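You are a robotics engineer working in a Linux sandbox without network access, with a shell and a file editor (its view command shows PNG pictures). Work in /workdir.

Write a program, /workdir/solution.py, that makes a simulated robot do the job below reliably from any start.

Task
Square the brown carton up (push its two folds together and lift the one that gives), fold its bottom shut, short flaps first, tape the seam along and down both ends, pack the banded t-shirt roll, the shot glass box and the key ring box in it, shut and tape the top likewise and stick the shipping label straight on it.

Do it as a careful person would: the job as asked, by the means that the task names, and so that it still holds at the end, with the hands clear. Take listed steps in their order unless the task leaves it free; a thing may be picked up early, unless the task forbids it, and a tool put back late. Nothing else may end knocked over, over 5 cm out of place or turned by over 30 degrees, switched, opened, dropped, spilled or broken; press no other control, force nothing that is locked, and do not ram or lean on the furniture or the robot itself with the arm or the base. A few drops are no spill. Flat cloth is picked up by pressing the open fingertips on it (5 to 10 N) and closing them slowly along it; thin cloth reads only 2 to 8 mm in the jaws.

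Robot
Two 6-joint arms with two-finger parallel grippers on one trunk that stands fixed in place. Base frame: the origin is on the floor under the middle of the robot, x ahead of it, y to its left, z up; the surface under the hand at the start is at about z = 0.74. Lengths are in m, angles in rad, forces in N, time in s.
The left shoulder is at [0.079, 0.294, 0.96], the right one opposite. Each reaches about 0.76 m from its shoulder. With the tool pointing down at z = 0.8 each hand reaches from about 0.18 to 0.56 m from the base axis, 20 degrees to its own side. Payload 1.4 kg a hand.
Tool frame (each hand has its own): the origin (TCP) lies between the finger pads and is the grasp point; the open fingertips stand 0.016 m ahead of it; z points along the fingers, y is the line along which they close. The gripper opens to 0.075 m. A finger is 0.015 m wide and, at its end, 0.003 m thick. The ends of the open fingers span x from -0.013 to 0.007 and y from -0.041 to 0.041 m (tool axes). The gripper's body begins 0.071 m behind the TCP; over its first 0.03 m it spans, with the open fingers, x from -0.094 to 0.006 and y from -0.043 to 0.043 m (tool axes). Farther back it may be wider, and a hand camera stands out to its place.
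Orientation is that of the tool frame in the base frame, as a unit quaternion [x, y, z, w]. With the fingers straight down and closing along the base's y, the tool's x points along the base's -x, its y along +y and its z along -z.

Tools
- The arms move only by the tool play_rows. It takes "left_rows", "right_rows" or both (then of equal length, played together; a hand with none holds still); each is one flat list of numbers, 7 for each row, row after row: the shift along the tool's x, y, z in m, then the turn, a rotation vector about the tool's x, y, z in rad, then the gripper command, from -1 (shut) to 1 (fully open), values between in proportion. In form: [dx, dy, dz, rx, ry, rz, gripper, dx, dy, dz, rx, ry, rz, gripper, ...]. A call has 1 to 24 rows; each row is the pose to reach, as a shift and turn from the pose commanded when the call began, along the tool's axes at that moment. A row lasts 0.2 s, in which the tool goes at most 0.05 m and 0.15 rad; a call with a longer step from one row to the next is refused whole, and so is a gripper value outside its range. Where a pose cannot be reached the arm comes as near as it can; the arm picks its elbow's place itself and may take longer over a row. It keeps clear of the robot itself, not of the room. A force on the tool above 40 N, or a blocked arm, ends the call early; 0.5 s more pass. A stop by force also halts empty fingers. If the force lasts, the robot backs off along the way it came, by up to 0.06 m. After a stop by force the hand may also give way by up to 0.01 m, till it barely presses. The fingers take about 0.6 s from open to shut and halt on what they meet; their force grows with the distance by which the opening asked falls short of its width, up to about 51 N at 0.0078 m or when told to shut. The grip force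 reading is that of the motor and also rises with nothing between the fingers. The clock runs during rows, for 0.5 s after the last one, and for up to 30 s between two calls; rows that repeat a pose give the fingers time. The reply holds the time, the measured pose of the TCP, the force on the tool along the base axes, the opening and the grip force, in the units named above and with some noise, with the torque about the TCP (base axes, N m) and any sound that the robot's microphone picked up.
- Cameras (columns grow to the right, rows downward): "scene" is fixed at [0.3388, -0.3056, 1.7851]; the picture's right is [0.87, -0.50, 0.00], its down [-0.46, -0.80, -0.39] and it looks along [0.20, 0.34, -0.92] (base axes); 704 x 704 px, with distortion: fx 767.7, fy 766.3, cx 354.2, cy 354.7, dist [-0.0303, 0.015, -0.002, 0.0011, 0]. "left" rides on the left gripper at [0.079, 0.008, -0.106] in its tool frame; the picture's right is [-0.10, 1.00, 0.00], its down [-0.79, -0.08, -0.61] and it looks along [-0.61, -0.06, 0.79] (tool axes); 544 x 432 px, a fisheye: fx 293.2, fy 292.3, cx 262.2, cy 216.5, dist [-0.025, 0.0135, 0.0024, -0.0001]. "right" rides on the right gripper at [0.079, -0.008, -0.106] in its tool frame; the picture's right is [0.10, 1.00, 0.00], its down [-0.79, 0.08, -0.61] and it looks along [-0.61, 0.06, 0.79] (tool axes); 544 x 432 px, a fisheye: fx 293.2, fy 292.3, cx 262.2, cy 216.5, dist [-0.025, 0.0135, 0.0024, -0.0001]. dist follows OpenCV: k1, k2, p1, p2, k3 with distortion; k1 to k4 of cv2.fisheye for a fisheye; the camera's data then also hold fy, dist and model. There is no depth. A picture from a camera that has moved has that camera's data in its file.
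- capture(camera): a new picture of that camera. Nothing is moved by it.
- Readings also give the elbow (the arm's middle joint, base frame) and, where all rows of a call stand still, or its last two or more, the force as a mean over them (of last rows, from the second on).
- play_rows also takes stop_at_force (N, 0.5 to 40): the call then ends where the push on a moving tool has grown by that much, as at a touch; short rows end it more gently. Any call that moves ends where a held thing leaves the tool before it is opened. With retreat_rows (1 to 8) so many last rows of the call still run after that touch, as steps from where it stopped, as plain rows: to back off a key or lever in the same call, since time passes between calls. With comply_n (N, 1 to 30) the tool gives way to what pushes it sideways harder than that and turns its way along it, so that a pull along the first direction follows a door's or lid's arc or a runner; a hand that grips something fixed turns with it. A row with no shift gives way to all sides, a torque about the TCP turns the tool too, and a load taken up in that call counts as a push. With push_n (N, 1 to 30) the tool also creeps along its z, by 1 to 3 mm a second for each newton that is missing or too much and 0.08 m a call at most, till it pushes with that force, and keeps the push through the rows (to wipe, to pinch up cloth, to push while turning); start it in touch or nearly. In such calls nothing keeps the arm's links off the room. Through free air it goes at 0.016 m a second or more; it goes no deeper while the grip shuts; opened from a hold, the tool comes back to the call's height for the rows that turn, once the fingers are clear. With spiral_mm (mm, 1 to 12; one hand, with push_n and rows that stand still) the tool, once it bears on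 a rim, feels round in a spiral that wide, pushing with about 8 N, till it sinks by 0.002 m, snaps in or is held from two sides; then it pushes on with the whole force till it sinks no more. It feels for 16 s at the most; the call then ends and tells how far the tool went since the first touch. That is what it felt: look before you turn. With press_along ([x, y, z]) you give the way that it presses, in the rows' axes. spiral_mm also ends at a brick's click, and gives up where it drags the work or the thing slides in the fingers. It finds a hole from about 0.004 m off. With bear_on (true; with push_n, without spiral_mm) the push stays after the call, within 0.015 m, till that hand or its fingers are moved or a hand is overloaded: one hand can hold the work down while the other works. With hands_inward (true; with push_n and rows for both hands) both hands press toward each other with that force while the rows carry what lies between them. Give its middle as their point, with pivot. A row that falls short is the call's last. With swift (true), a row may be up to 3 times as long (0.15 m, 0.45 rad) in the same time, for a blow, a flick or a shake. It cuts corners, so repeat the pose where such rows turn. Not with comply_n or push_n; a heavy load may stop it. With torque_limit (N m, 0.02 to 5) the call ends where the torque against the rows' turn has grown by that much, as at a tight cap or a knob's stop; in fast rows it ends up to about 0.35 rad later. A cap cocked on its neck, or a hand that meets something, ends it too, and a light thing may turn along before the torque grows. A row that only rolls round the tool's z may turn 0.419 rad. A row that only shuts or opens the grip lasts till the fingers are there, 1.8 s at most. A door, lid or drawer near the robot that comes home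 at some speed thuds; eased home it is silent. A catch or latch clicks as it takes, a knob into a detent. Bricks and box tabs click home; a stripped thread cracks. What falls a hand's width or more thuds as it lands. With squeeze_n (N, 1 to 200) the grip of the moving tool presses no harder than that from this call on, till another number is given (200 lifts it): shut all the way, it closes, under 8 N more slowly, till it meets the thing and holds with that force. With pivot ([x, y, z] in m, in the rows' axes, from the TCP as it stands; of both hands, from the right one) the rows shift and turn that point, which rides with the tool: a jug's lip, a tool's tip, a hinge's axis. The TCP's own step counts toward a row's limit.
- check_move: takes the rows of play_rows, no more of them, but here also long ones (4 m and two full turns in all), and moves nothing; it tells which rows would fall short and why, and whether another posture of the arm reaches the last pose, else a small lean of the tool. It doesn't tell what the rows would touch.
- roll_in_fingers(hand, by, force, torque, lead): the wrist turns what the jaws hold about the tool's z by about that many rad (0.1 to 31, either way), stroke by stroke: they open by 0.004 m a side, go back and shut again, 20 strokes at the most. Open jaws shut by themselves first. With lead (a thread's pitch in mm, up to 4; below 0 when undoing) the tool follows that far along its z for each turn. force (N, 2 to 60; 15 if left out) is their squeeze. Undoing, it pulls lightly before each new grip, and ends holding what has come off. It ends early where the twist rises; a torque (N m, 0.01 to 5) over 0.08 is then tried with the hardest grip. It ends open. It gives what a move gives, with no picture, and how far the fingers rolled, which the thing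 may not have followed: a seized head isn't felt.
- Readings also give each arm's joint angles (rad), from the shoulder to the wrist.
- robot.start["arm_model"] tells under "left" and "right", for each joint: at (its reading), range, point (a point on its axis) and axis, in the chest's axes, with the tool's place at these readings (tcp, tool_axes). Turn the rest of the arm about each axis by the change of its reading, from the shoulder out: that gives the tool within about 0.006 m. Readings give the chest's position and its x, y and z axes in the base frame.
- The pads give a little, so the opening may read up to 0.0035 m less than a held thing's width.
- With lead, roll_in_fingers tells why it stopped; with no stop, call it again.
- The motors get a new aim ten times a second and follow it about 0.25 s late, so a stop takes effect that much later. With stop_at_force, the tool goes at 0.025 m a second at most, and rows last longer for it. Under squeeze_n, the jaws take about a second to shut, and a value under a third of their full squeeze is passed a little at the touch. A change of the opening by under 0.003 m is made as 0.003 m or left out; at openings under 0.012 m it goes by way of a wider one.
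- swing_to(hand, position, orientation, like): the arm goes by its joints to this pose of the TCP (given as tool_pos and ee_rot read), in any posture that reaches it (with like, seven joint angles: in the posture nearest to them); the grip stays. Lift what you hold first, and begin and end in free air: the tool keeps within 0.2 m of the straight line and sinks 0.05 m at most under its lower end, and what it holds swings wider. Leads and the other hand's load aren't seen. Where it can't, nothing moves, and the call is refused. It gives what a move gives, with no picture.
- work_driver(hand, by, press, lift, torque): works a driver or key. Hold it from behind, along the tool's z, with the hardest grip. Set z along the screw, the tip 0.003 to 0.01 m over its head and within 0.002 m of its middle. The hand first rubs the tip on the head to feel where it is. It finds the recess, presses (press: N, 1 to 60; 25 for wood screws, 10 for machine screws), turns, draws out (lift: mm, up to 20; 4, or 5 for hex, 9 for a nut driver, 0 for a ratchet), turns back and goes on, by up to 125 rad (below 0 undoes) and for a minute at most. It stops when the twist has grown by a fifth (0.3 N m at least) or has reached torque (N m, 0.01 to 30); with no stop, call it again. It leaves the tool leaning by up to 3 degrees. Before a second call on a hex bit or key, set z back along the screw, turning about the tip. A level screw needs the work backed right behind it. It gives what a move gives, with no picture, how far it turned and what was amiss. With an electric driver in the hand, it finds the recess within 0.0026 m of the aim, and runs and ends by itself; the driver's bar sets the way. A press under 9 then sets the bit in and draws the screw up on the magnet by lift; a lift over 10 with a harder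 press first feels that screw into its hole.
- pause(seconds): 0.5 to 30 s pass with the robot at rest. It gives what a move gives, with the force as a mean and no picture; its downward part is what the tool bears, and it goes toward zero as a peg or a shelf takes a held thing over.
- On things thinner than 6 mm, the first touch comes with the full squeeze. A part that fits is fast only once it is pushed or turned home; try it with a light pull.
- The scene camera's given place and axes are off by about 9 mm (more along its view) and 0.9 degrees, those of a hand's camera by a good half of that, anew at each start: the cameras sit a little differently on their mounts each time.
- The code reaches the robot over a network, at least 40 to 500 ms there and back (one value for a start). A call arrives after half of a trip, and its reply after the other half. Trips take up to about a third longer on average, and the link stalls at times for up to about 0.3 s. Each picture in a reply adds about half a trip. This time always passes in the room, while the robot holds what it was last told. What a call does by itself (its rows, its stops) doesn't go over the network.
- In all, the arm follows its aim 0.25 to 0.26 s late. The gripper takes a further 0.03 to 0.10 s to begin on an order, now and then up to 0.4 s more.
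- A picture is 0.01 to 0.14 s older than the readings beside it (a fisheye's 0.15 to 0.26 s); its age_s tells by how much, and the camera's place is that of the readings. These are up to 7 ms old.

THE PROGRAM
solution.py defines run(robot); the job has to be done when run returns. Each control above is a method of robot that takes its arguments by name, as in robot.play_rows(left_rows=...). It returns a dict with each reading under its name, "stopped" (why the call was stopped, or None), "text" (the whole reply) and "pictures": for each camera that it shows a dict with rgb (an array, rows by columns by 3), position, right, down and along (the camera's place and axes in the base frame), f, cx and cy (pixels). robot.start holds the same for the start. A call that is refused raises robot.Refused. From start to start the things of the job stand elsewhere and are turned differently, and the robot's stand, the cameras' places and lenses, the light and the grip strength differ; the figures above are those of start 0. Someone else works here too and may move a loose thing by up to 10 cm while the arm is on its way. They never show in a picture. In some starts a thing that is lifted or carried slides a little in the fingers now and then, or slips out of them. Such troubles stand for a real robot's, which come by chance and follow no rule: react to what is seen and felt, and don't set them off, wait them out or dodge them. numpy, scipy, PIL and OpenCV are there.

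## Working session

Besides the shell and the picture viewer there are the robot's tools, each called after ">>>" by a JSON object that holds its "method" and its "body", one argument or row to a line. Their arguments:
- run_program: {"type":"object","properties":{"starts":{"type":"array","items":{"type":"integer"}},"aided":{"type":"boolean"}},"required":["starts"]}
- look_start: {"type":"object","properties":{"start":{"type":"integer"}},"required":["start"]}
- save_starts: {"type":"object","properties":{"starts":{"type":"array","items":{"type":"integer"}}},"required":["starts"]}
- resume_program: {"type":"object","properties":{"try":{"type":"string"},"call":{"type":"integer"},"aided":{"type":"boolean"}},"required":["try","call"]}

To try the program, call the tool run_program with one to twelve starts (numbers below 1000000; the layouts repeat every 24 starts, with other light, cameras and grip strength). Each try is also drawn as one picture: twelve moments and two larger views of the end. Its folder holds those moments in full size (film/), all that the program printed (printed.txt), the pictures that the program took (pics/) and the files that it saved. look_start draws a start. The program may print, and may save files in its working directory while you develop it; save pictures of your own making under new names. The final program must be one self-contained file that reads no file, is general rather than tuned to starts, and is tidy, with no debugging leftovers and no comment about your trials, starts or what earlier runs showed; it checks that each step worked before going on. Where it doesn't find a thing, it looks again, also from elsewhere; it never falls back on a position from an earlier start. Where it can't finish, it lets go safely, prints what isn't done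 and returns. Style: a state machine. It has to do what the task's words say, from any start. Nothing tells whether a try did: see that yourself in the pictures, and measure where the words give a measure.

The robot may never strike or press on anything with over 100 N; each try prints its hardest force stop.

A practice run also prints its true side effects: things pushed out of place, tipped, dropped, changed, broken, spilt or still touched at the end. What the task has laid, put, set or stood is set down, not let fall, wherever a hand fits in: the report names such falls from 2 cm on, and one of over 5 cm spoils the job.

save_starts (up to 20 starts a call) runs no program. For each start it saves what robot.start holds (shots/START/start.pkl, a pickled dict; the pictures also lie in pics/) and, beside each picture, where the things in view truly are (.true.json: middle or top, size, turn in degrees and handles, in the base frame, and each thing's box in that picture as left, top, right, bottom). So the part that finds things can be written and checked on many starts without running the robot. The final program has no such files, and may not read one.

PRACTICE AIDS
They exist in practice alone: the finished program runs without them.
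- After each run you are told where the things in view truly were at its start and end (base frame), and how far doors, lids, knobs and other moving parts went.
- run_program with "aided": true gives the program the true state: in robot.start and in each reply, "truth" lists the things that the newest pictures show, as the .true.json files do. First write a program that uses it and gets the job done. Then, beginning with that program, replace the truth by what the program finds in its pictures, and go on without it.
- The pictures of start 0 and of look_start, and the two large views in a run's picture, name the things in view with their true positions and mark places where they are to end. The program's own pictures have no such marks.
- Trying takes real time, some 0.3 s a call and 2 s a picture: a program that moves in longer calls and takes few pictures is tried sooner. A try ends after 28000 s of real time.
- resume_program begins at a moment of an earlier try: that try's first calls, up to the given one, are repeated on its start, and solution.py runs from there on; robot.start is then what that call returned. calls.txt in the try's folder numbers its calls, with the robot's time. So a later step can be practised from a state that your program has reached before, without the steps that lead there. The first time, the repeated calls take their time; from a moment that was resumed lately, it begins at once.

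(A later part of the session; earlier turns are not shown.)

```bash
cd /workdir; sed -n 1,400p src/6_job.py
```

```text
# ---------------------------------------------------------------------------------------------------- poses for steps

DOWN = axes_zx(-UP, -X)
FLAT_SPOT, LATCH_SPOT, TAPE_SPOT = (0.41, 0.04, 90), (0.38, 0.02, 65), (0.41, 0.0, 22)
WORK_AREA = [box(pose(), [0.1, -0.19, 0.7], [0.62, 0.22, 0.9]), box(pose(), [0.33, -0.32, 0.7], [0.52, -0.1, 0.9])]
SPADE_JAWS, HOLD_JAWS = 0.05, 0.07
TAPE_GRIP = pose([0.045, 0, -0.004], axes_zx(-UP, X))

# The carton's way while it is turned over: the place and yaw of the axis, the turn about it and the left hand's slope.
ROLL_WAY = np.array([(0.40, -0.03, 0.94, 20, 0, 10), (0.38, -0.03, 0.99, 16, 45, 3), (0.37, -0.01, 1.02, 12, 90, 3),
                     (0.39, 0.02, 0.98, 4, 135, -14), (0.37, 0.04, 0.91, 5, 180, -20), (0.36, 0.04, 0.835, 5, 180, -33)])


def aside_pose(hand, azimuth, out=0.24):
    """A hand drawn in near its shoulder, swung outward by the azimuth."""
    axes = rot(UP, SIDE[hand] * azimuth)
    return pose(arm_base(hand) + axes @ [out, 0, 0.04], axes @ axes_zx([0.3, 0, -1], -X))


def top_grip(height, lean=0, flip=0, tilt=0):
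    """The grip on a good from above, across its width, in the good's frame."""
    return pose([0, 0, height], rot(UP, flip) @ rot(X, tilt) @ rot(Y, lean) @ DOWN)


def carry_grip(lean):
    """The grip on the gun's handle that reaches it wherever it lies, in the gun's frame."""
    return pose([0.03, 0, -0.004], axes_zx([sin(lean), 0, -cos(lean)], -X))


def crease_frame(carton):
    """The frame on the table under the crease that the right wall turns about: x to the far end, y to the left fold."""
    crease = apply(carton.frame, [-HALF_LONG + HALF_WIDE * sin(carton.shear), 0, 0])
    return level(crease[0], crease[1], TABLE, yaw_of(carton.frame) - 90)


def pin_pose(C, x, z):
    """The shut left fingers at the near edge of the lowest flap."""
    return C @ tip([x, 0.125, z], axes_zx([0.42, 0, -1], Y))


def spade_pose(C, angle, radius):
    """The right hand's lower finger under the right wall, when that has risen by the angle."""
    place = [-0.003, -radius * cos(angle) - 0.002 * sin(angle), 0.001 + radius * sin(angle)]
    axes = axes_zx([0, 1.4, -1], -X)
    return C @ tip(place, axes, FINGERTIP - np.sign(axes[2, 1]) * SPADE_JAWS / 2 * Y)


def pinch_pose(flap, along, lean, flip, depth=0.062, askew=0):
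    """The pinch on a flap's free edge."""
    return flap @ pose([along, 0, depth], rot(X, askew) @ axes_zy([sin(lean), 0, -cos(lean)], flip * Y))


def on_flap(carton, k, angle, along, radius=0.058, off=0.004):
    """The place just outside a flap that is folded in by the angle."""
    return apply(carton.flap(k, angle), [along, -off, radius])


def flap_push(carton, k, angle, force):
    """A push that folds a flap, kept steep so that it does not shove the carton away."""
    return force * (0.6 * cos(angle) * carton.hinge(k)[:3, 1] - UP)


def hold_pose(S, place, across, pitch):
    """The open right fingers astride the seam, in the frame S of the carton's top."""
    axes = axes_zx([cos(across) * cos(pitch), sin(across) * cos(pitch), -sin(pitch)], -heading(across))
    return S @ tip(place, axes, FINGERTIP + 0.007 * X)


def gun_pose(S, s, z, slope, y=0.0):
    """The gun with its roller at (s, y, z) in the frame S of the carton's top and its handle raised by the slope toward +x."""
    x_axis, y_axis = -X * cos(slope) - UP * sin(slope), -X * sin(slope) + UP * cos(slope)
    return S @ tip([s, y, z], np.column_stack([x_axis, y_axis, np.cross(x_axis, y_axis)]), ROLLER)


def nip_pose(L, place, pitch, flip, jaws=0.0):
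    """The tip of the lower finger at a place in a label's frame, with the jaws one above the other."""
    return L @ tip(place, axes_zy([cos(pitch), 0, -sin(pitch)], flip * UP), FINGERTIP - flip * jaws / 2 * Y)


def carried(name, grip):
    """The load of a thing that is held by the given grip."""
    if name == GUN:
        back = inv(grip)
        balls = np.column_stack([apply(back, GUN_BALLS[:, :3]), GUN_BALLS[:, 3]])
        return Load(balls, GUN_WEIGHT, apply(back, GUN_MIDDLE), apply(back, ROLLER))
    length, width, height = GOODS[name].size
    centres = apply(inv(grip), grid([(width - length) / 2, 0, (length - width) / 2], [0], [height / 2]))
    return Load(np.column_stack([centres, [0.03] * 3]), 1.0, centres[1])


# --------------------------------------------------------------------------------------------------------------- job

class Job:
    """The state machine. Each state looks at how things stand, does one step, checks it and names the next state."""

    TRIES = 4
    STEPS = ("square the carton up", "fold and tape the bottom", "pack the goods", "fold and tape the top",
             "put the tape gun back", "stick the label on")

    def __init__(self, robot):
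        self.rig = Rig(robot)
        self.eyes = Eyes(self.rig)
        self.state, self.steps_done, self.setbacks = "calibrate", 0, Counter()
        self.carton, self.places, self.clutter = None, {}, np.zeros(MAP_SHAPE)
        self.gun_home = self.gun_stand = None
        self.to_park, self.to_pack = list(GOODS), list(GOODS)
        self.holding = {}

    def run(self):
        while self.state:
            try:
                self.step()
            except Trouble as trouble:
                key = (self.state, self.steps_done, len(self.to_park), len(self.to_pack))
                self.setbacks[key] += 1
                print(f"{self.state}: {trouble}")
                self.let_go()
                if self.setbacks[key] >= self.TRIES:
                    print("Not done: " + "; ".join(self.STEPS[self.steps_done:]))
                    return

    def step(self):
        self.state = getattr(self, self.state)()

    # ---- looking

    def room(self, skip=(), flap=None):
        boxes = [b for name, T in self.places.items() if name not in skip for b in thing_boxes(name, T)]
        return Room(boxes + (self.carton.boxes(flap) if self.carton and "carton" not in skip else []), self.clutter)

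    def travel(self, hand, goal, width=None, margin=0.02):
        self.rig.travel(hand, goal, self.room(), width, margin)

    def rest(self, hand, azimuth=0):
        if not near(self.rig.goal[hand], aside_pose(hand, azimuth), 0.01, 5):
            self.travel(hand, aside_pose(hand, azimuth), margin=0.015)

    def clear_view(self, points, hands, allowed=0.03):
        """Swings those of the hands aside that hide the points from the scene camera."""
        for hand in hands:
            now = self.eyes.hidden(points, self.rig.arm(hand)).mean()
            if now > allowed:
                def hiding(azimuth):
                    arm = arm_balls(hand, solve(hand, aside_pose(hand, azimuth))[0], self.rig.tool(hand))
                    return max(self.eyes.hidden(points, arm).mean(), allowed) + 0.0002 * abs(azimuth)
                self.rest(hand, min((0, 20, 40, 60, -15), key=hiding))

    def peer(self, hand, target):
        """A picture of a place from a hand's camera."""
        way = np.degrees(np.arctan2(*(target - arm_base(hand))[1::-1]))

        def eye(turn, pitch, distance):
            along = heading(way + turn) * cos(pitch) - UP * sin(pitch)
            axes = axes_zx(along, -heading(way + turn) - UP) @ rot(Y, 18)
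            return [tip(target - distance * along, axes, np.array([0.079, 0, -0.106]))]

        options = itertools.product((0, -25, 25), (40, 55, 70, 85, 100), (0.25, 0.3, 0.35))
        best = choose(hand, eye, options, replace(self.room(), other_arm=self.rig.arm(OTHER[hand])), hand_balls(WIDE_OPEN),
                      lambda turn, pitch, distance: 0.002 * (abs(turn) + abs(pitch - 80)))
        self.travel(hand, eye(*best)[0], WIDE_OPEN)
        return self.eyes.wrist(hand)

    def search(self, what, finder, points, hands=HANDS):
        """Looks from above, then with the arms swung right out, then with the hands' cameras, till the finder has an answer."""
        def views():
            self.clear_view(points, hands)
            yield self.eyes.scene()
            for hand in hands:
                self.rest(hand, 60)
            yield self.eyes.scene()
            middle = points.mean(0)
            for hand in sorted(hands, key=lambda h: -SIDE[h] * middle[1]):
                for shift in ((0, 0), (0.12, 0), (-0.08, 0), (0, 0.13), (0, -0.13)):
                    try:
                        yield self.peer(hand, middle + [*shift, 0])
                    except Trouble:
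                        continue
                self.rest(hand, 20)

        for view in views():
            found = finder(view)
            if found is not None:
                return found
        raise Trouble(f"the {what} is not to be seen")

    def find(self, name, hands=HANDS):
        """Finds a loose thing afresh, near where it was last seen."""
        was = self.places[name]
        points = np.vstack([box_points(b, 3) for b in thing_boxes(name, was)])
        self.places[name] = self.search(name, lambda view: find_thing(view, name, was), points, hands)
        return self.places[name]

    def find_carton(self, hands=HANDS):
        guess = self.carton
        points = np.vstack([box_points(b, 3) for b in guess.boxes()])
        self.carton = self.search("carton", lambda view: find_carton(view, guess), points, hands)
        return self.carton

    # ---- handling

    def pick_up(self, name, hand, grip_for, width, squeeze=200, hands=HANDS):
        """Takes a thing from the table by the grip that `grip_for` gives for its pose, and returns that grip."""
        rig = self.rig
        for _ in range(3):
            place = self.places[name]
            grip = grip_for(place)
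            self.travel(hand, backed(place @ grip, 0.065), WIDE_OPEN)
            seen = find_thing(self.eyes.wrist(hand), name, place)
            if seen is not None and near(seen, place, 0.025, 15):
                break
            if near(self.find(name, hands), place, 0.008, 5):
                self.travel(hand, backed(place @ grip, 0.065), WIDE_OPEN)
                break
        else:
            raise Trouble(f"the {name} does not stay in its place")
        rig.move(hand, place @ grip, step=0.02)
        if abs(rig.grip(hand, 0, squeeze) - width) > 0.006:
            raise Trouble(f"the {name} is not in the jaws")
        del self.places[name]
        self.holding[hand], rig.load[hand] = (name, grip, place), carried(name, grip)
        rig.move(hand, raised(place @ grip, 0.07), step=0.02)
        if rig.opening(hand) < width - 0.008:
            raise Trouble(f"the {name} has slipped out")
        return grip

    def set_down(self, hand, place):
        rig = self.rig
        name, grip, _ = self.holding[hand]
        self.travel(hand, raised(place @ grip, 0.06))
        rig.move(hand, raised(place @ grip, 0.003), step=0.015)
        rig.load[hand] = Load()
        rig.move(hand, raised(place @ grip, -0.002), hold=1)
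        rig.grip(hand, min(WIDE_OPEN, rig.opening(hand) + 0.03))
        del self.holding[hand]
        self.places[name] = place
        rig.move(hand, backed(place @ grip, 0.065))

    def let_go(self):
        """After a setback: sets down what the hands hold and draws them clear."""
        rig = self.rig
        for hand in HANDS:
            try:
                if hand in self.holding and rig.opening(hand) > 0.01:
                    rig.move(hand, raised(rig.at(hand), 0.03), ORIGIN, step=0.015)
                    self.set_down(hand, self.holding[hand][2])
                    continue
                if hand in self.holding:
                    name, _, place = self.holding.pop(hand)
                    self.places[name] = place
                rig.load[hand] = Load()
                rig.move(hand, rig.at(hand), ORIGIN)
                rig.grip(hand, max(rig.opening(hand), 0.02))
                ways = [raised(backed(rig.at(hand), back), up) for back, up in ((0.045, 0.015), (0.02, 0.035), (0, 0.04), (0.04, 0))]
                ways = [T for T in ways if reach(hand, T) > 0.03]
                if ways:
                    rig.move(hand, ways[0], step=0.015)
            except Trouble as trouble:
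                print(f"letting go: {trouble}")

    def free_spot(self, name, spots, liked, usable, reserved):
        """The spot (x, y, yaw) for a thing that is clear, in view, near the liked one and usable."""
        shapes = thing_boxes(name, pose())
        if name in GOODS:
            shapes.append(box(pose(), [-0.02, -0.05, 0], [0.03, 0.05, 0.03]))
        outline = np.vstack([box_points(b, 4) for b in shapes])
        poses = np.array([level(x, y, liked[2, 3], yaw) for x, y, yaw in spots])
        points = outline @ np.swapaxes(poses[:, :3, :3], 1, 2) + poses[:, None, :3, 3]
        room = Room(self.room((name, "carton", *self.to_park[1:] * (name == GUN))).boxes + reserved, self.clutter)
        clear = room.distances(points).min((1, 2))
        cost = 12 * np.maximum(0.025 - clear, 0) + 0.3 * self.eyes.outside(points).mean(1)
        cost += np.linalg.norm(spots[:, :2] - liked[:2, 3], axis=1) + 0.001 * np.abs(spots[:, 2] - yaw_of(liked))
        for k in np.argsort(cost)[:400]:
            if clear[k] > 0.003 and usable(poses[k]):
                return poses[k]
        raise Trouble(f"there is no room for the {name}")

    # ---- states

    def calibrate(self):
        """Finds out how the scene camera really sits, from where it sees the fingertips."""
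        for hand in HANDS:
            self.rest(hand, 55)
        bare = self.eyes.scene()
        sightings = []
        for poses in self.eyes.showing_poses(bare):
            for hand, T in poses.items():
                self.travel(hand, T, 0.0, 0.015)
            sightings += self.eyes.sight_fingers(bare, poses)
        self.eyes.calibrate(sightings)
        return "survey"

    def survey(self):
        table = grid(np.linspace(0.22, 0.72, 11), np.linspace(-0.42, 0.52, 19), [TABLE + 0.02])
        self.clear_view(table, HANDS, 0.0)
        view = self.eyes.scene()
        regions = {"left": table[table[:, 1] > 0.05], "right": table[table[:, 1] < 0.0]}
        carton = find_flat(view) or self.search("carton", find_flat, table[np.abs(table[:, 1] - 0.05) < 0.2])
        places = {}
        for name in (*GOODS, GUN, LABEL):
            places[name] = find_thing(view, name)
            if places[name] is None:
                side = "left" if name == GUN or (name in GOODS and GOODS[name].hand == "left") else "right"
                places[name] = self.search(name, lambda other: find_thing(other, name), regions[side])
        self.carton, self.places = carton, places
        self.clutter = clutter_map(view, self.room().boxes)
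        self.gun_home = places[GUN]

        def usable(T):
            return min(reach("left", [T @ TAPE_GRIP, raised(T @ TAPE_GRIP, 0.07), T @ carry_grip(35), backed(T @ carry_grip(35), 0.065)])) > 0.12

        spots = grid(np.arange(0.34, 0.56, 0.02), np.arange(0.23, 0.37, 0.02), np.arange(50, 101, 10))
        self.gun_stand = self.free_spot(GUN, spots, level(0.42, 0.25, GUN_HEIGHT, 70), usable, [box(pose(), [0, -0.2, 0.7], [0.6, 0.165, 0.9])])
        return "park"

    def park(self):
        """Moves the goods out of the area that the carton needs."""
        if not self.to_park:
            return "place_flat"
        name = self.to_park[0]
        good, rig = GOODS[name], self.rig
        hand, s = good.hand, SIDE[good.hand]
        self.find(name)

        def grip_for(place):
            options = itertools.product(range(-60, 61, 10), (0, 180), (0, -10, 10))
            best = choose(hand, lambda *o: [place @ top_grip(good.grip_height, *o), backed(place @ top_grip(good.grip_height, *o), 0.065)],
                          options, self.room((name,)), hand_balls(WIDE_OPEN), lambda lean, flip, tilt: 0.004 * abs(lean) + 0.012 * abs(tilt))
            return top_grip(good.grip_height, *best)

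        grip = self.pick_up(name, hand, grip_for, good.size[1], good.squeeze)

        def usable(T):
            packing = [reach(hand, raised(T @ top_grip(good.grip_height, 10, flip), 0.06)) for flip in (0, 180)]
            return min(reach(hand, [T @ grip, raised(T @ grip, 0.06), backed(T @ grip, 0.065)])) > 0.1 and max(packing) > 0.15

        spots = grid(np.arange(0.24, 0.62, 0.02), s * np.arange(0.22, 0.6, 0.02), np.arange(-180, 180, 15))
        liked = level(0.26, s * 0.34, TABLE, 0 if grip[0, 0] < 0 else 180)
        spots[:, 2] = yaw_of(liked) + wrapped(spots[:, 2] - yaw_of(liked))
        self.set_down(hand, self.free_spot(name, spots, liked, usable, WORK_AREA + thing_boxes(GUN, self.gun_stand)))
        self.to_park.pop(0)
        return "park"

    def flat_spot(self):
        """The flat carton's place for opening it, shifted a little if the hands would come too near to something."""
        room = self.room(("carton",))

        def cost(dx, dy):
            flat = lying(FLAT_SPOT[0] + dx, FLAT_SPOT[1] + dy, FLAT_SPOT[2], FLAT_SHEAR)
            C = crease_frame(flat)
            clear = min(room.clearances("right", solve("right", spade_pose(C, 0, 0.175))[0], hand_balls(SPADE_JAWS))[1 + len(STAND):].min(),
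                        room.distances(box_points(flat.boxes()[0], 8)).min())
            return np.hypot(2 * dx, dy) + 4 * max(0.02 - clear, 0)

        dx, dy = min(itertools.product((-0.01, 0, 0.01), np.arange(-0.04, 0.041, 0.01)), key=lambda shift: cost(*shift))
        return lying(FLAT_SPOT[0] + dx, FLAT_SPOT[1] + dy, FLAT_SPOT[2], FLAT_SHEAR)

    def place_flat(self):
        """Slides the flat carton under two fingertips till its bottom end faces the robot."""
        rig, goal = self.rig, self.flat_spot()
        for _ in range(8):
            carton = self.find_carton()
            if carton.shear < 70 or near(carton.frame, goal.frame, 0.016, 6):
                return "square_up"
            yaw = yaw_of(carton.frame)
            turn = wrapped(FLAT_SPOT[2] - yaw)
            stroke = turn / np.ceil(max(abs(turn), 1) / 50)
            start, end = level(*carton.frame[:2, 3], TABLE, yaw), level(*goal.frame[:2, 3], TABLE, yaw + stroke)
            room, outline = self.room(("carton",)), grid(np.linspace(-0.18, 0.18, 9), np.linspace(-0.125, 0.125, 7), [0.005])

            def way_by(dx, dy, late):
                middle = level(*(start[:2, 3] + end[:2, 3]) / 2 + [dx, dy], TABLE, yaw + late * stroke)
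                last = end if stroke == turn else moved(end, [dx, dy, 0])
                return [blend(A, B, t) for A, B in ((start, middle), (middle, last)) for t in (0.34, 0.67, 1)]

            def cost(option):
                points = np.array([apply(T, outline) for T in way_by(*option)])
                clear = np.minimum(room.distances(points).min((1, 2)), points[..., 0].min(1) - 0.165)
                return np.hypot(*option[:2]) + 0.02 * abs(option[2] - 0.5) + 5 * np.maximum(0.012 - clear, 0).sum()

            way = way_by(*min(itertools.product((0, -0.02, 0.02, 0.04), np.arange(-0.06, 0.061, 0.02), (0.5, 0.1, 0.9)), key=cost))
            fingers = {}
            for hand in HANDS:
                spot = rot(UP, 90 - yaw - stroke / 2) @ [SIDE[hand] * 0.105, 0, 0]

                def finger(lean, spot=spot, hand=hand):
                    axes = axes_zx([np.tan(np.radians(lean)), -0.25 * SIDE[hand], -1], -X)
                    return [tip(apply(T, spot), axes) for T in (start, *way)]

                fingers[hand] = finger(*choose(hand, finger, [(lean,) for lean in range(-10, 41, 5)], room, hand_balls(0), lambda lean: 0.004 * abs(lean)))
            for hand in HANDS:
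                self.travel(hand, raised(fingers[hand][0], 0.045), 0.0)
            rig.go({h: raised(fingers[h][0], 0.006) for h in HANDS}, step=0.012, hold=1, push={h: -5 * UP for h in HANDS})
            height = {h: rig.at(h)[2, 3] - fingers[h][0][2, 3] for h in HANDS}
            pulls = {h: [2 * unit(B[:3, 3] - A[:3, 3] + 1e-6) - 5 * UP for A, B in zip(fingers[h], fingers[h][1:])] for h in HANDS}
            rig.go({h: [raised(T, height[h]) for T in fingers[h][1:]] for h in HANDS}, step=0.012, hold=1, push=pulls)
            rig.go({h: [rig.at(h), raised(rig.at(h), 0.045)] for h in HANDS}, step=0.02, push={h: ORIGIN for h in HANDS})
            self.carton = lying(*way[-1][:2, 3], yaw_of(way[-1]), FLAT_SHEAR)
        raise Trouble("the flat carton does not follow the fingers")

    def square_up(self):
```

```bash
cd /workdir; sed -n 401,820p src/6_job.py
```

```text
        """Pins the lowest flap, then pushes the right fold toward the left one while lifting it, well past square."""
        rig = self.rig
        if self.setbacks[("square_up", 0, 0, len(GOODS))]:
            self.find_carton()
        C = crease_frame(self.carton)
        self.travel("left", pin_pose(C, -0.143, 0.03), 0.0)
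        self.travel("right", raised(spade_pose(C, 0, 0.175), 0.03), SPADE_JAWS, 0.015)
        feel = {"left": pin_pose(C, -0.143, 0), "right": spade_pose(C, 0, 0.175)}
        rig.go({h: raised(T, -0.003) for h, T in feel.items()}, step=0.01, hold=2, push={h: -6 * UP for h in HANDS})
        floor = {h: rig.at(h)[2, 3] - feel[h][2, 3] for h in HANDS}
        hover = pin_pose(C, -0.143, floor["left"] + 0.0065)
        rig.go({"left": [raised(hover, 0.003), hover], "right": raised(feel["right"], floor["right"])}, push={"left": ORIGIN, "right": -2 * UP})
        rig.settle("left", hover, 2)
        rig.move("left", moved(rig.goal["left"], 0.027 * C[:3, 0]), step=0.005, hold=1)
        rig.move("left", pin_pose(C, -0.116, floor["left"] + 0.003), 1.5 * C[:3, 0] - 15 * UP, hold=2)
        ledge = rig.at("left")[2, 3] - feel["left"][2, 3] - floor["left"]
        note("ledge", ledge, floor)

        def spade(angle, radius):
            return raised(spade_pose(C, angle, radius), floor["right"] * max(cos(angle), 0))

        rig.move("right", spade(0, 0.136), step=0.005)
        rig.move("right", [spade(a, max(0.136 - 0.0004 * a, 0.128)) for a in (*range(2, 22, 2), *range(24, 144, 4))], ORIGIN, hold=4)
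        rig.move("right", [spade(a, 0.133) for a in range(135, 44, -10)])
        rig.move("left", [rig.at("left"), raised(backed(rig.at("left"), 0.03), 0.005)], ORIGIN, step=0.015)
        middle = apply(C, [0, HALF_LONG, 0])
        self.carton = lying(middle[0], middle[1], yaw_of(C) + 90, 4.0)
        if abs(self.find_carton().shear) > 15:
            self.setbacks["opening"] += 1
            if self.setbacks["opening"] > self.TRIES:
                raise Trouble("the carton does not stay square")
            return "place_flat"
        return "stand_up"

    def stand_up(self):
        """Takes the tube by its upper bottom flap and stands it up, bottom upward."""
        rig, carton = self.rig, self.carton
        goal = carton.at(level(LATCH_SPOT[0] - 0.01, LATCH_SPOT[1], TABLE + 0.125, LATCH_SPOT[2]))

        def way(along, lean, flip, askew):
            poses = []
            for t, lift in ((0, 0), (0, 0.06), (0.25, 0.075), (0.5, 0.075), (0.75, 0.06), (1, 0.03), (1, 0)):
                flap = carton.at(raised(blend(carton.frame, goal.frame, t), lift)).flap(3, 0)
                poses.append(pinch_pose(flap, along, lean, flip, 0.054, askew + t * (5 - askew)))
            return [backed(poses[0], 0.055), *poses, backed(poses[-1], 0.05)]

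        options = itertools.product(np.arange(-0.025, 0.051, 0.0125), range(20, 51, 5), (1, -1), (10, 14, 18, 22))
        best = choose("right", lambda *o: way(*o), options, self.room(("carton",)), hand_balls(0.02),
                      lambda along, lean, flip, askew: 2 * abs(along) + 0.002 * lean + 0.012 * askew)
        note("stand", best)
        before, grip, *lifted, down, after = way(*best)
        self.rest("left")
        self.travel("right", before, 0.06, 0.015)
        rig.move("right", grip, step=0.015)
        if rig.grip("right", 0) < 0.0012:
            raise Trouble("the flap is not in the jaws")
        rig.move("right", lifted, step=0.025, turn=5)
        rig.move("right", down, step=0.01, hold=1)
        rig.grip("right", 0.04)
        rig.move("right", after)
        self.carton = goal
        self.find_carton()
        self.steps_done = 1
        return "fetch_gun"

    def move_gun(self, goal):
        def grip_for(place):
            def poses(lean):
                return [T for P in (place @ carry_grip(lean), goal @ carry_grip(lean)) for T in (P, backed(P, 0.065), raised(P, 0.07))]
            return carry_grip(*choose("left", poses, [(lean,) for lean in range(0, 61, 5)], self.room((GUN,)), hand_balls(0.03)))

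        self.find(GUN)
        self.pick_up(GUN, "left", grip_for, HANDLE_WIDTH)
        self.set_down("left", goal)

    def fetch_gun(self):
        """Lays the tape gun where the left hand can take it the way that taping needs."""
        self.move_gun(self.gun_stand)
        return "fold_short"

    def fold(self, hand, k, angle=None, spot=None):
        """Pinches a flap, slides the carton by it to a spot, and breaks its crease by bending it to the angle."""
        rig, here = self.rig, self.carton
        there = here if spot is None else here.at(level(spot[0], spot[1], here.frame[2, 3], spot[2]))
        now = here.flaps[k]
        last = now if angle is None else angle

        def poses(*option):
            return [pinch_pose(flap, *option) for flap in (here.flap(k), there.flap(k), there.flap(k, last))]

        span = 0.08 if k in LONG_FLAPS else 0.03
        options = [o for o in itertools.product(np.linspace(-span, span, 5), range(-50, 51, 10), (1, -1))
                   if reach(hand, [poses(*o)[0], backed(poses(*o)[0], 0.045)]).min() > 0.08]
        if not options:
            raise Trouble(f"the {hand} hand cannot reach the flap")
        room = Room(self.room(("carton",)).boxes + there.boxes(k), self.clutter)
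        grip = choose(hand, lambda *o: poses(*o)[1:], options, room, hand_balls(0.004), lambda along, lean, flip: 0.001 * abs(lean) + 0.5 * abs(along))
        note("fold", hand, k, grip)
        self.rest(OTHER[hand])
        self.travel(hand, backed(poses(*grip)[0], 0.045), 0.05, 0.015)
        rig.move(hand, poses(*grip)[0], step=0.02)
        if rig.grip(hand, 0) < 0.0012:
            raise Trouble("the flap is not in the jaws")
        if spot is not None:
            way = [raised(pinch_pose(here.at(blend(here.frame, there.frame, t)).flap(k), *grip), 0.004) for t in (0.25, 0.5, 0.75, 1)]
            rig.move(hand, way, step=0.02, turn=4.5)
            rig.settle(hand, way[-1])
            self.carton = there
        if angle is not None:
            rig.move(hand, [pinch_pose(there.flap(k, a), *grip) for a in np.linspace(now, angle, 9)[1:]], hold=2)
            last = max(now, angle / 2)
            rig.move(hand, [pinch_pose(there.flap(k, a), *grip) for a in np.linspace(angle, last, 4)[1:]])
        rig.grip(hand, 0.04)
        rig.move(hand, backed(pinch_pose(there.flap(k, last), *grip), 0.05))
        self.carton = there.folded(k, last)
        return self.find_carton()

    def at_spot(self, spot):
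        return near(self.carton.frame, level(spot[0], spot[1], self.carton.frame[2, 3], spot[2]), 0.02, 7)

    def fold_short(self):
        """Breaks the creases of the short flaps and sweeps both in past square, so that they stay half shut."""
        rig = self.rig
        self.find_carton()
        if self.carton.flaps[0] < 15:
            self.fold("left", 0, 50, None if self.at_spot(LATCH_SPOT) else LATCH_SPOT)
        if self.carton.flaps[2] < 15:
            self.fold("left", 2, 50, None if self.at_spot(LATCH_SPOT) else LATCH_SPOT)
        if not self.at_spot(LATCH_SPOT):
            self.fold("right", 3, None, LATCH_SPOT)
        carton = self.carton
        if min(carton.flaps[k] for k in SHORT_FLAPS) < 12:
            raise Trouble("a short flap's crease has not given")

        def fingers(hand, angles):
            s, k = SIDE[hand], 0 if hand == "left" else 2
            axes = [rot(X, -10 if s > 0 else -5) @ axes_zx([-s * sin(22 - 0.07 * a), 0, -cos(22 - 0.07 * a)], Y) for a in angles]
            return [tip(on_flap(carton, k, a, 0.025 * s), carton.frame[:3, :3] @ R) for a, R in zip(angles, axes)]

        for hand in HANDS:
            self.travel(hand, fingers(hand, [5])[0], 0.0, 0.012)
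        rig.go({h: fingers(h, range(10, 106, 5)) for h in HANDS}, hold=2)
        rig.go({h: fingers(h, range(95, 34, -10)) for h in HANDS})
        self.carton = carton.folded(0, 53).folded(2, 53)
        if min(self.find_carton().flaps[k] for k in SHORT_FLAPS) < 40:
            raise Trouble("a short flap has sprung back")
        return "latch"

    def latch(self):
        """Holds both short flaps down with the left fingers while the first long flap is folded over their edges."""
        rig, carton = self.rig, self.carton
        F = carton.frame

        def skid(height):
            return F @ tip([-0.058, -0.028, 0.047 + height], axes_zx([-cos(47), 0, -sin(47)], UP), FINGERTIP - 0.013 * X)

        def pinch(angle):
            return pinch_pose(carton.flap(1, angle), 0.085, -68, -1)

        def finger(angle):
            return tip(on_flap(carton, 1, angle, -0.04), F[:3, :3] @ axes_zx([-0.5, -0.6, -1], Y))

        self.rest("right")
        self.travel("left", skid(0.06), 0.0, 0.012)
        rig.load["left"] = Load(point=np.array([-0.05, 0, -0.025]))
        rig.move("left", [skid(0.04), skid(0.02), skid(-0.008)], [ORIGIN, -3 * UP, -5 * UP], step=0.008)
        self.carton = carton.folded(0, 90).folded(2, 90)
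        check("skid")
        now = carton.flaps[1]
        self.travel("right", raised(backed(pinch(now), 0.01), 0.035), 0.05, 0.012)
        rig.move("right", pinch(now), step=0.02)
        if rig.grip("right", 0) < 0.0012:
            raise Trouble("the flap is not in the jaws")
        rig.move("right", [pinch(a) for a in np.linspace(now, 50, 9)[1:]], hold=2)
        self.carton = self.carton.folded(1, 50)
        check("bent")
        rig.move("left", backed(skid(0.09), 0.04), ORIGIN, step=0.02)
        rig.load["left"] = Load()
        self.travel("left", finger(25), 0.0, 0.012)
        rig.move("left", finger(50), flap_push(carton, 1, 50, 2), step=0.01)
        rig.grip("right", 0.03)
        rig.move("right", backed(pinch(50), 0.04), step=0.02)
        steps = ((60, 3), (70, 4), (80, 5.5), (90, 7))
        rig.move("left", [finger(a) for a, _ in steps], [flap_push(carton, 1, *s) for s in steps], step=0.008, hold=2)
        rig.move("left", [finger(a) for a in (80, 60, 40, 25)], ORIGIN)
        self.carton = self.carton.folded(1, 40).folded(0, 86).folded(2, 86)
        if min(self.find_carton().flaps[k] for k in SHORT_FLAPS) < 75:
            raise Trouble("a short flap has not stayed under the long one")
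        return "shut_long"

    def shut_long(self):
        """Folds both long flaps down and holds them with the right fingers astride the seam."""
        rig = self.rig
        self.find(GUN)
        self.find_carton()
        if self.carton.flaps[3] < 12:
            self.fold("right", 3, 50, TAPE_SPOT)
        if not self.at_spot(TAPE_SPOT):
            self.fold("right", 3, None, TAPE_SPOT)
        carton = self.carton
        F = carton.frame

        def left(angle):
            return tip(on_flap(carton, 1, angle, 0.055, 0.06), F[:3, :3] @ axes_zx([0.4, -0.9, -1], Y))

        def right(angle):
            place = apply(inv(F), on_flap(carton, 3, angle, 0.067, 0.056)) + heading(145) * HOLD_JAWS / 2
            return hold_pose(F, place, 55, 47)

        self.rest("right")
        self.travel("left", moved(left(carton.flaps[1] - 15), 0.01 * F[:3, 1]), 0.0, 0.015)
        self.travel("right", raised(right(carton.flaps[3] - 10), 0.04), HOLD_JAWS, 0.015)
        steps = ((40, 0), (50, 1), (60, 2), (70, 3.5), (80, 5), (90, 7))
        rig.move("left", [left(a) for a, _ in steps], [flap_push(carton, 1, *s) for s in steps], step=0.008)
        steps = ((20, 0), (30, 1), (40, 2), (50, 3), (60, 3.5), (70, 4), (80, 5), (90, 7))
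        rig.move("right", [right(a) for a, _ in steps], [flap_push(carton, 3, *s) for s in steps], step=0.008)
        rig.go({}, push={"left": ORIGIN, "right": -14 * UP})
        rig.move("left", raised(left(85), 0.05))
        self.carton = replace(carton, flaps=(90.0,) * 4)
        if min(self.find_carton(("left",)).flaps[k] for k in LONG_FLAPS) < 75:
            raise Trouble("a long flap is not down")
        return "tape"

    def tape(self):
        """Lays one strip up the near end, along the seam and down the far end."""
        rig = self.rig
        S = raised(self.carton.frame, HALF_HIGH)
        grip = self.pick_up(GUN, "left", lambda place: TAPE_GRIP, HANDLE_WIDTH, hands=("left",))
        grip = self.sight_gun(S, grip)
        along = S[:3, 0]

        def gun(s, z, slope, y=0.0):
            return gun_pose(S, s, z, slope, y) @ grip

        def roller():
            return apply(inv(S) @ rig.at("left") @ inv(grip), ROLLER)

        self.travel("left", gun(-0.03, 0.045, 85, 0.11))
        rig.move("left", gun(-0.075, 0.035, 94, 0.052), step=0.02)
        rig.move("left", gun(-0.075, 0.006, 94, 0.052), -4 * UP, step=0.006, hold=2)
        top = roller()[2] - ROLLER_RADIUS
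        note("top", top)
        rig.move("left", [gun(-0.08, top + 0.035, 94, 0.05), gun(-0.15, top + 0.035, 94, 0.01), gun(-0.15, top - 0.042, 94)], ORIGIN, step=0.02)
        rig.sounds.clear()
        rig.move("left", gun(-0.11, top - 0.042, 94), 4 * along, step=0.006, hold=2)
        check("wall", S)
        rig.move("left", gun(roller()[0], top - 0.015, 94), 5 * along + 1.5 * UP, step=0.006)
        wall = roller()[0]
        angles = (0, 22, 45, 68, 90)
        way = [gun(wall + ROLLER_RADIUS * (1 - cos(a)), top + ROLLER_RADIUS * sin(a), 94) for a in angles]
        pushes = [4 * (cos(a) * along - sin(a) * UP) + 1.5 * (sin(a) * along + cos(a) * UP) for a in angles]
        rig.move("left", way + [gun(wall + 0.03, top + ROLLER_RADIUS, 96)], pushes + [-5.5 * UP], step=0.005)
        z = roller()[2]
        rig.move("left", gun(wall + 0.055, z, 98), step=0.008)
        check("top", S)
        if rig.sounds.count("rip") < 2:
            raise Trouble("the tape has not taken hold")
        rig.move("right", [rig.goal["right"], raised(rig.goal["right"], 0.03)], ORIGIN, step=0.02)
        self.travel("right", hold_pose(S, [-0.07, -0.10, 0.03], 55, 45), margin=0.012)
        rig.move("left", [gun(0.0, z, 90), gun(0.06, z + 0.006, 50)], step=0.01, turn=3.5)
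        check("mid", S)
        hold = hold_pose(S, [-0.055, -0.005, 0], 45, 55)
        self.travel("right", raised(hold, 0.025), margin=0.012)
        rig.move("right", hold, -14 * UP, step=0.01)
        rig.move("left", gun(wall + 0.195, z + 0.008, 42), step=0.01, turn=3.5)
        z = roller()[2]
        for s in wall + np.arange(0.2, 0.28, 0.005):
            rig.move("left", gun(s, z, 42))
            if roller()[2] < z - 0.005:
                break
        note("far edge", s - wall)
        rig.move("left", gun(roller()[0], z - 0.025, 42), -5 * along, step=0.005)
        wall = roller()[0]
        rig.move("left", gun(wall, z - 0.012, 42), step=0.005)
        rig.move("left", [gun(wall, z - 0.03, 42), gun(wall, z - 0.054, 42)], -5 * along - 1.5 * UP, step=0.006)
        check("down", S)
        z = roller()[2]
        rig.move("left", [gun(wall + 0.01, z, 45), gun(wall + 0.05, z + 0.01, 55), gun(wall + 0.05, 0.06, 60)], ORIGIN, step=0.012)
        note("sounds", rig.sounds)
        rig.move("right", [rig.goal["right"], raised(rig.goal["right"], 0.04)], ORIGIN, step=0.02)
        self.set_down("left", self.gun_stand)
        if min(self.find_carton().flaps) < 80:
            raise Trouble("the tape does not hold the flaps")
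        self.steps_done += 1
        return "turn_over" if self.to_pack else "return_gun"

    def sight_gun(self, S, grip):
        """The grip as the scene camera shows it: the gun hangs a few degrees askew in the jaws."""
        self.travel("left", gun_pose(S, -0.03, 0.045, 85, 0.11) @ grip)
        return gun_grip(self.eyes.scene(), self.rig.at("left"), grip)

    def turn_over(self):
        """Clamps the carton between both hands above its middle and rolls it over onto its taped bottom."""
        rig, F = self.rig, self.carton.frame

        def fingers(hand, stop, out=0.0):
            x, y, z, yaw, turn, slope = stop
            axes = (rot(Y, turn - 7) @ axes_zy([0, -cos(slope), -sin(slope)], X) if hand == "left" else axes_zx([0.23, 0.82, -0.52], -X))
            return level(x, y, z, yaw) @ tip([0, SIDE[hand] * (HALF_WIDE + BOARD / 2 + out), 0], axes, FINGERTIP - 0.003 * X)

        def press(hand, stop):
            return -12 * SIDE[hand] * heading(stop[3] + 90) + 0.6 * UP

        first = np.array([*F[:2, 3], F[2, 3] - 0.042, yaw_of(F), 0, 30])
        stops = np.vstack([first, ROLL_WAY])
        stops = [a + t * (b - a) for a, b in zip(stops, stops[1:]) for t in (0.25, 0.5, 0.75, 1)]
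        for hand in HANDS:
            self.travel(hand, fingers(hand, first, 0.03), 0.06 if hand == "left" else 0.0)
        rig.go({h: fingers(h, first) for h in HANDS}, step=0.01)
        rig.go({}, hold=2, push={h: press(h, first) for h in HANDS})
        rig.go({h: [fingers(h, stop) for stop in stops] for h in HANDS}, step=0.015, turn=5.7,
               push={h: [press(h, stop) for stop in stops] for h in HANDS})
        check("rolled")
        rig.go({}, push={h: ORIGIN for h in HANDS})
        rig.go({h: fingers(h, stops[-1], 0.03) for h in HANDS}, step=0.015)
        self.carton = self.carton.reversed().at(level(0.355, 0.04, TABLE + HALF_HIGH, 5))
        self.find_carton()
        return "pack"

    def pack(self):
        """Lays the roll along the left wall and stacks the two boxes along the right one."""
        if not self.to_pack:
            self.steps_done = 3
            return "fold_short"
        name, rig = self.to_pack[0], self.rig
        good = GOODS[name]
        hand, s = good.hand, SIDE[good.hand]
        self.find(name)
        inside = level(*self.find_carton().frame[:2, 3], TABLE + 2 * BOARD, yaw_of(self.carton.frame))

        def grip_for(place):
            grips = [top_grip(good.grip_height, 10, flip) @ pose([0.008, 0, 0]) for flip in (0, 180)]
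            return max(grips, key=lambda grip: reach(hand, [place @ grip, raised(place @ grip, 0.07)]).min())

        self.rest(OTHER[hand])
        self.pick_up(name, hand, grip_for, good.size[1], good.squeeze)
        under = sum(other.size[2] for n, other in GOODS.items() if n not in self.to_pack and other.hand == hand)
        low = under + good.grip_height + 0.003
        stops = ((0, 0, 0.225, -10, 15), (-0.02, 0.5, 0.13, 5, good.lean), (-0.025, 0.7, 0.09, 10, good.lean),
                 (-0.005, 0.85, 0.06, 10, good.lean), (-0.01, 1, 0, 10, good.lean))
        way = [inside @ pose([x, -s * share * good.side, max(z, low)], rot(X, -s * lean) @ rot(Y, pitch) @ DOWN)
               for x, share, z, pitch, lean in stops]
        self.travel(hand, way[0], margin=0.015)
        rig.move(hand, way[1:4], step=0.015)
        rig.move(hand, way[4], step=0.01, hold=1)
        check("in " + name)
        rig.load[hand] = Load()
        rig.grip(hand, rig.opening(hand) + 0.012)
        del self.holding[hand]
        self.to_pack.pop(0)
        rig.move(hand, way[3::-1], step=0.02)
        return "pack"

    def return_gun(self):
        self.move_gun(self.gun_home)
        self.steps_done = 5
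        return "label"

    def label(self):
        """Peels the label off by its free end, lays it on the carton far end first, and wipes it down."""
        rig = self.rig
        L = self.find(LABEL)
        goal = raised(self.find_carton().frame, HALF_HIGH) @ pose([0, 0.022, 0])
        end, free = [-LABEL_LENGTH / 2 + 0.017, 0, 0], LABEL_LENGTH - 0.017

        def lay(slope, flip, jaws=0.0):
            chord = free - 0.002 * slope / 40
            return nip_pose(goal, [LABEL_LENGTH / 2 - chord * cos(slope), 0, chord * sin(slope)], 24, flip, jaws)

        def poses(pitch, flip):
            return [backed(nip_pose(L, end, pitch, flip), 0.04), nip_pose(L, end, pitch, flip), lay(40, flip), moved(lay(4, flip), -0.04 * goal[:3, 0])]

        pitch, flip = choose("right", poses, itertools.product(range(20, 51, 5), (1, -1)), self.room((LABEL, "carton")), hand_balls(0.04),
                             lambda pitch, flip: 0.008 * abs(pitch - 25))
        note("label", pitch, flip)
        nip = nip_pose(L, end, pitch, flip)
        self.travel("right", backed(nip, 0.04), 0.04, 0.015)
        rig.move("right", nip, step=0.01, hold=1)
        rig.grip("right", 0)
        rig.move("right", [moved(nip, L[:3, :3] @ shift) for shift in ([-0.003, 0, 0.025], [-0.01, 0, 0.06], [-0.03, 0, 0.12])], step=0.012)
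        rig.load["right"] = Load(np.array([[0, -flip * 0.005, 0.05, 0.035], [0, -flip * 0.02, 0.09, 0.035]]))
        self.travel("right", raised(lay(40, flip), 0.025), margin=0.015)
        rig.load["right"] = Load()
        self.clear_view(apply(goal, grid((-0.05, 0.05), (-0.04, 0.04), (0.03,))), ("left",))
        goal = inv(label_error(self.eyes.scene(), goal, rig.at("right"))) @ goal
        rig.move("right", raised(lay(40, flip), 0.015), step=0.015)
        rig.move("right", [raised(lay(40, flip), -0.003)] + [lay(slope, flip) for slope in (30, 20, 12, 4)], step=0.007)
        S = raised(self.carton.frame, HALF_HIGH) @ pose([0, 0.022, 0])

        def wiper(s, y, z=0.0):
            return S @ tip([s, y, z], axes_zx([-0.1, -0.7, -1], Y))

        self.travel("left", wiper(0.02, 0, 0.03), 0.04, 0.015)
        rig.move("left", wiper(0.02, 0), -6 * UP, step=0.01, hold=2)
        rig.jaws["right"] = 0.012
        rig.move("right", lay(4, flip, 0.012), hold=3)
        out = moved(lay(4, flip, 0.012), -0.04 * goal[:3, 0])
        rig.move("right", [out, raised(out, 0.03)], step=0.008)
        self.rest("right", 20)
        for y in (0, -0.024, 0.024):
            rig.move("left", [raised(rig.goal["left"], 0.012), wiper(0, y, 0.012)], ORIGIN, step=0.02)
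            rig.move("left", [wiper(0, y), wiper(0.03, y), wiper(-0.033, y)], -6 * UP, step=0.01)
        rig.move("left", raised(rig.goal["left"], 0.04), ORIGIN, step=0.02)
        self.rest("left", 20)
        check("label")
        self.steps_done = 6
        return None


def run(robot):
    Job(robot).run()
```

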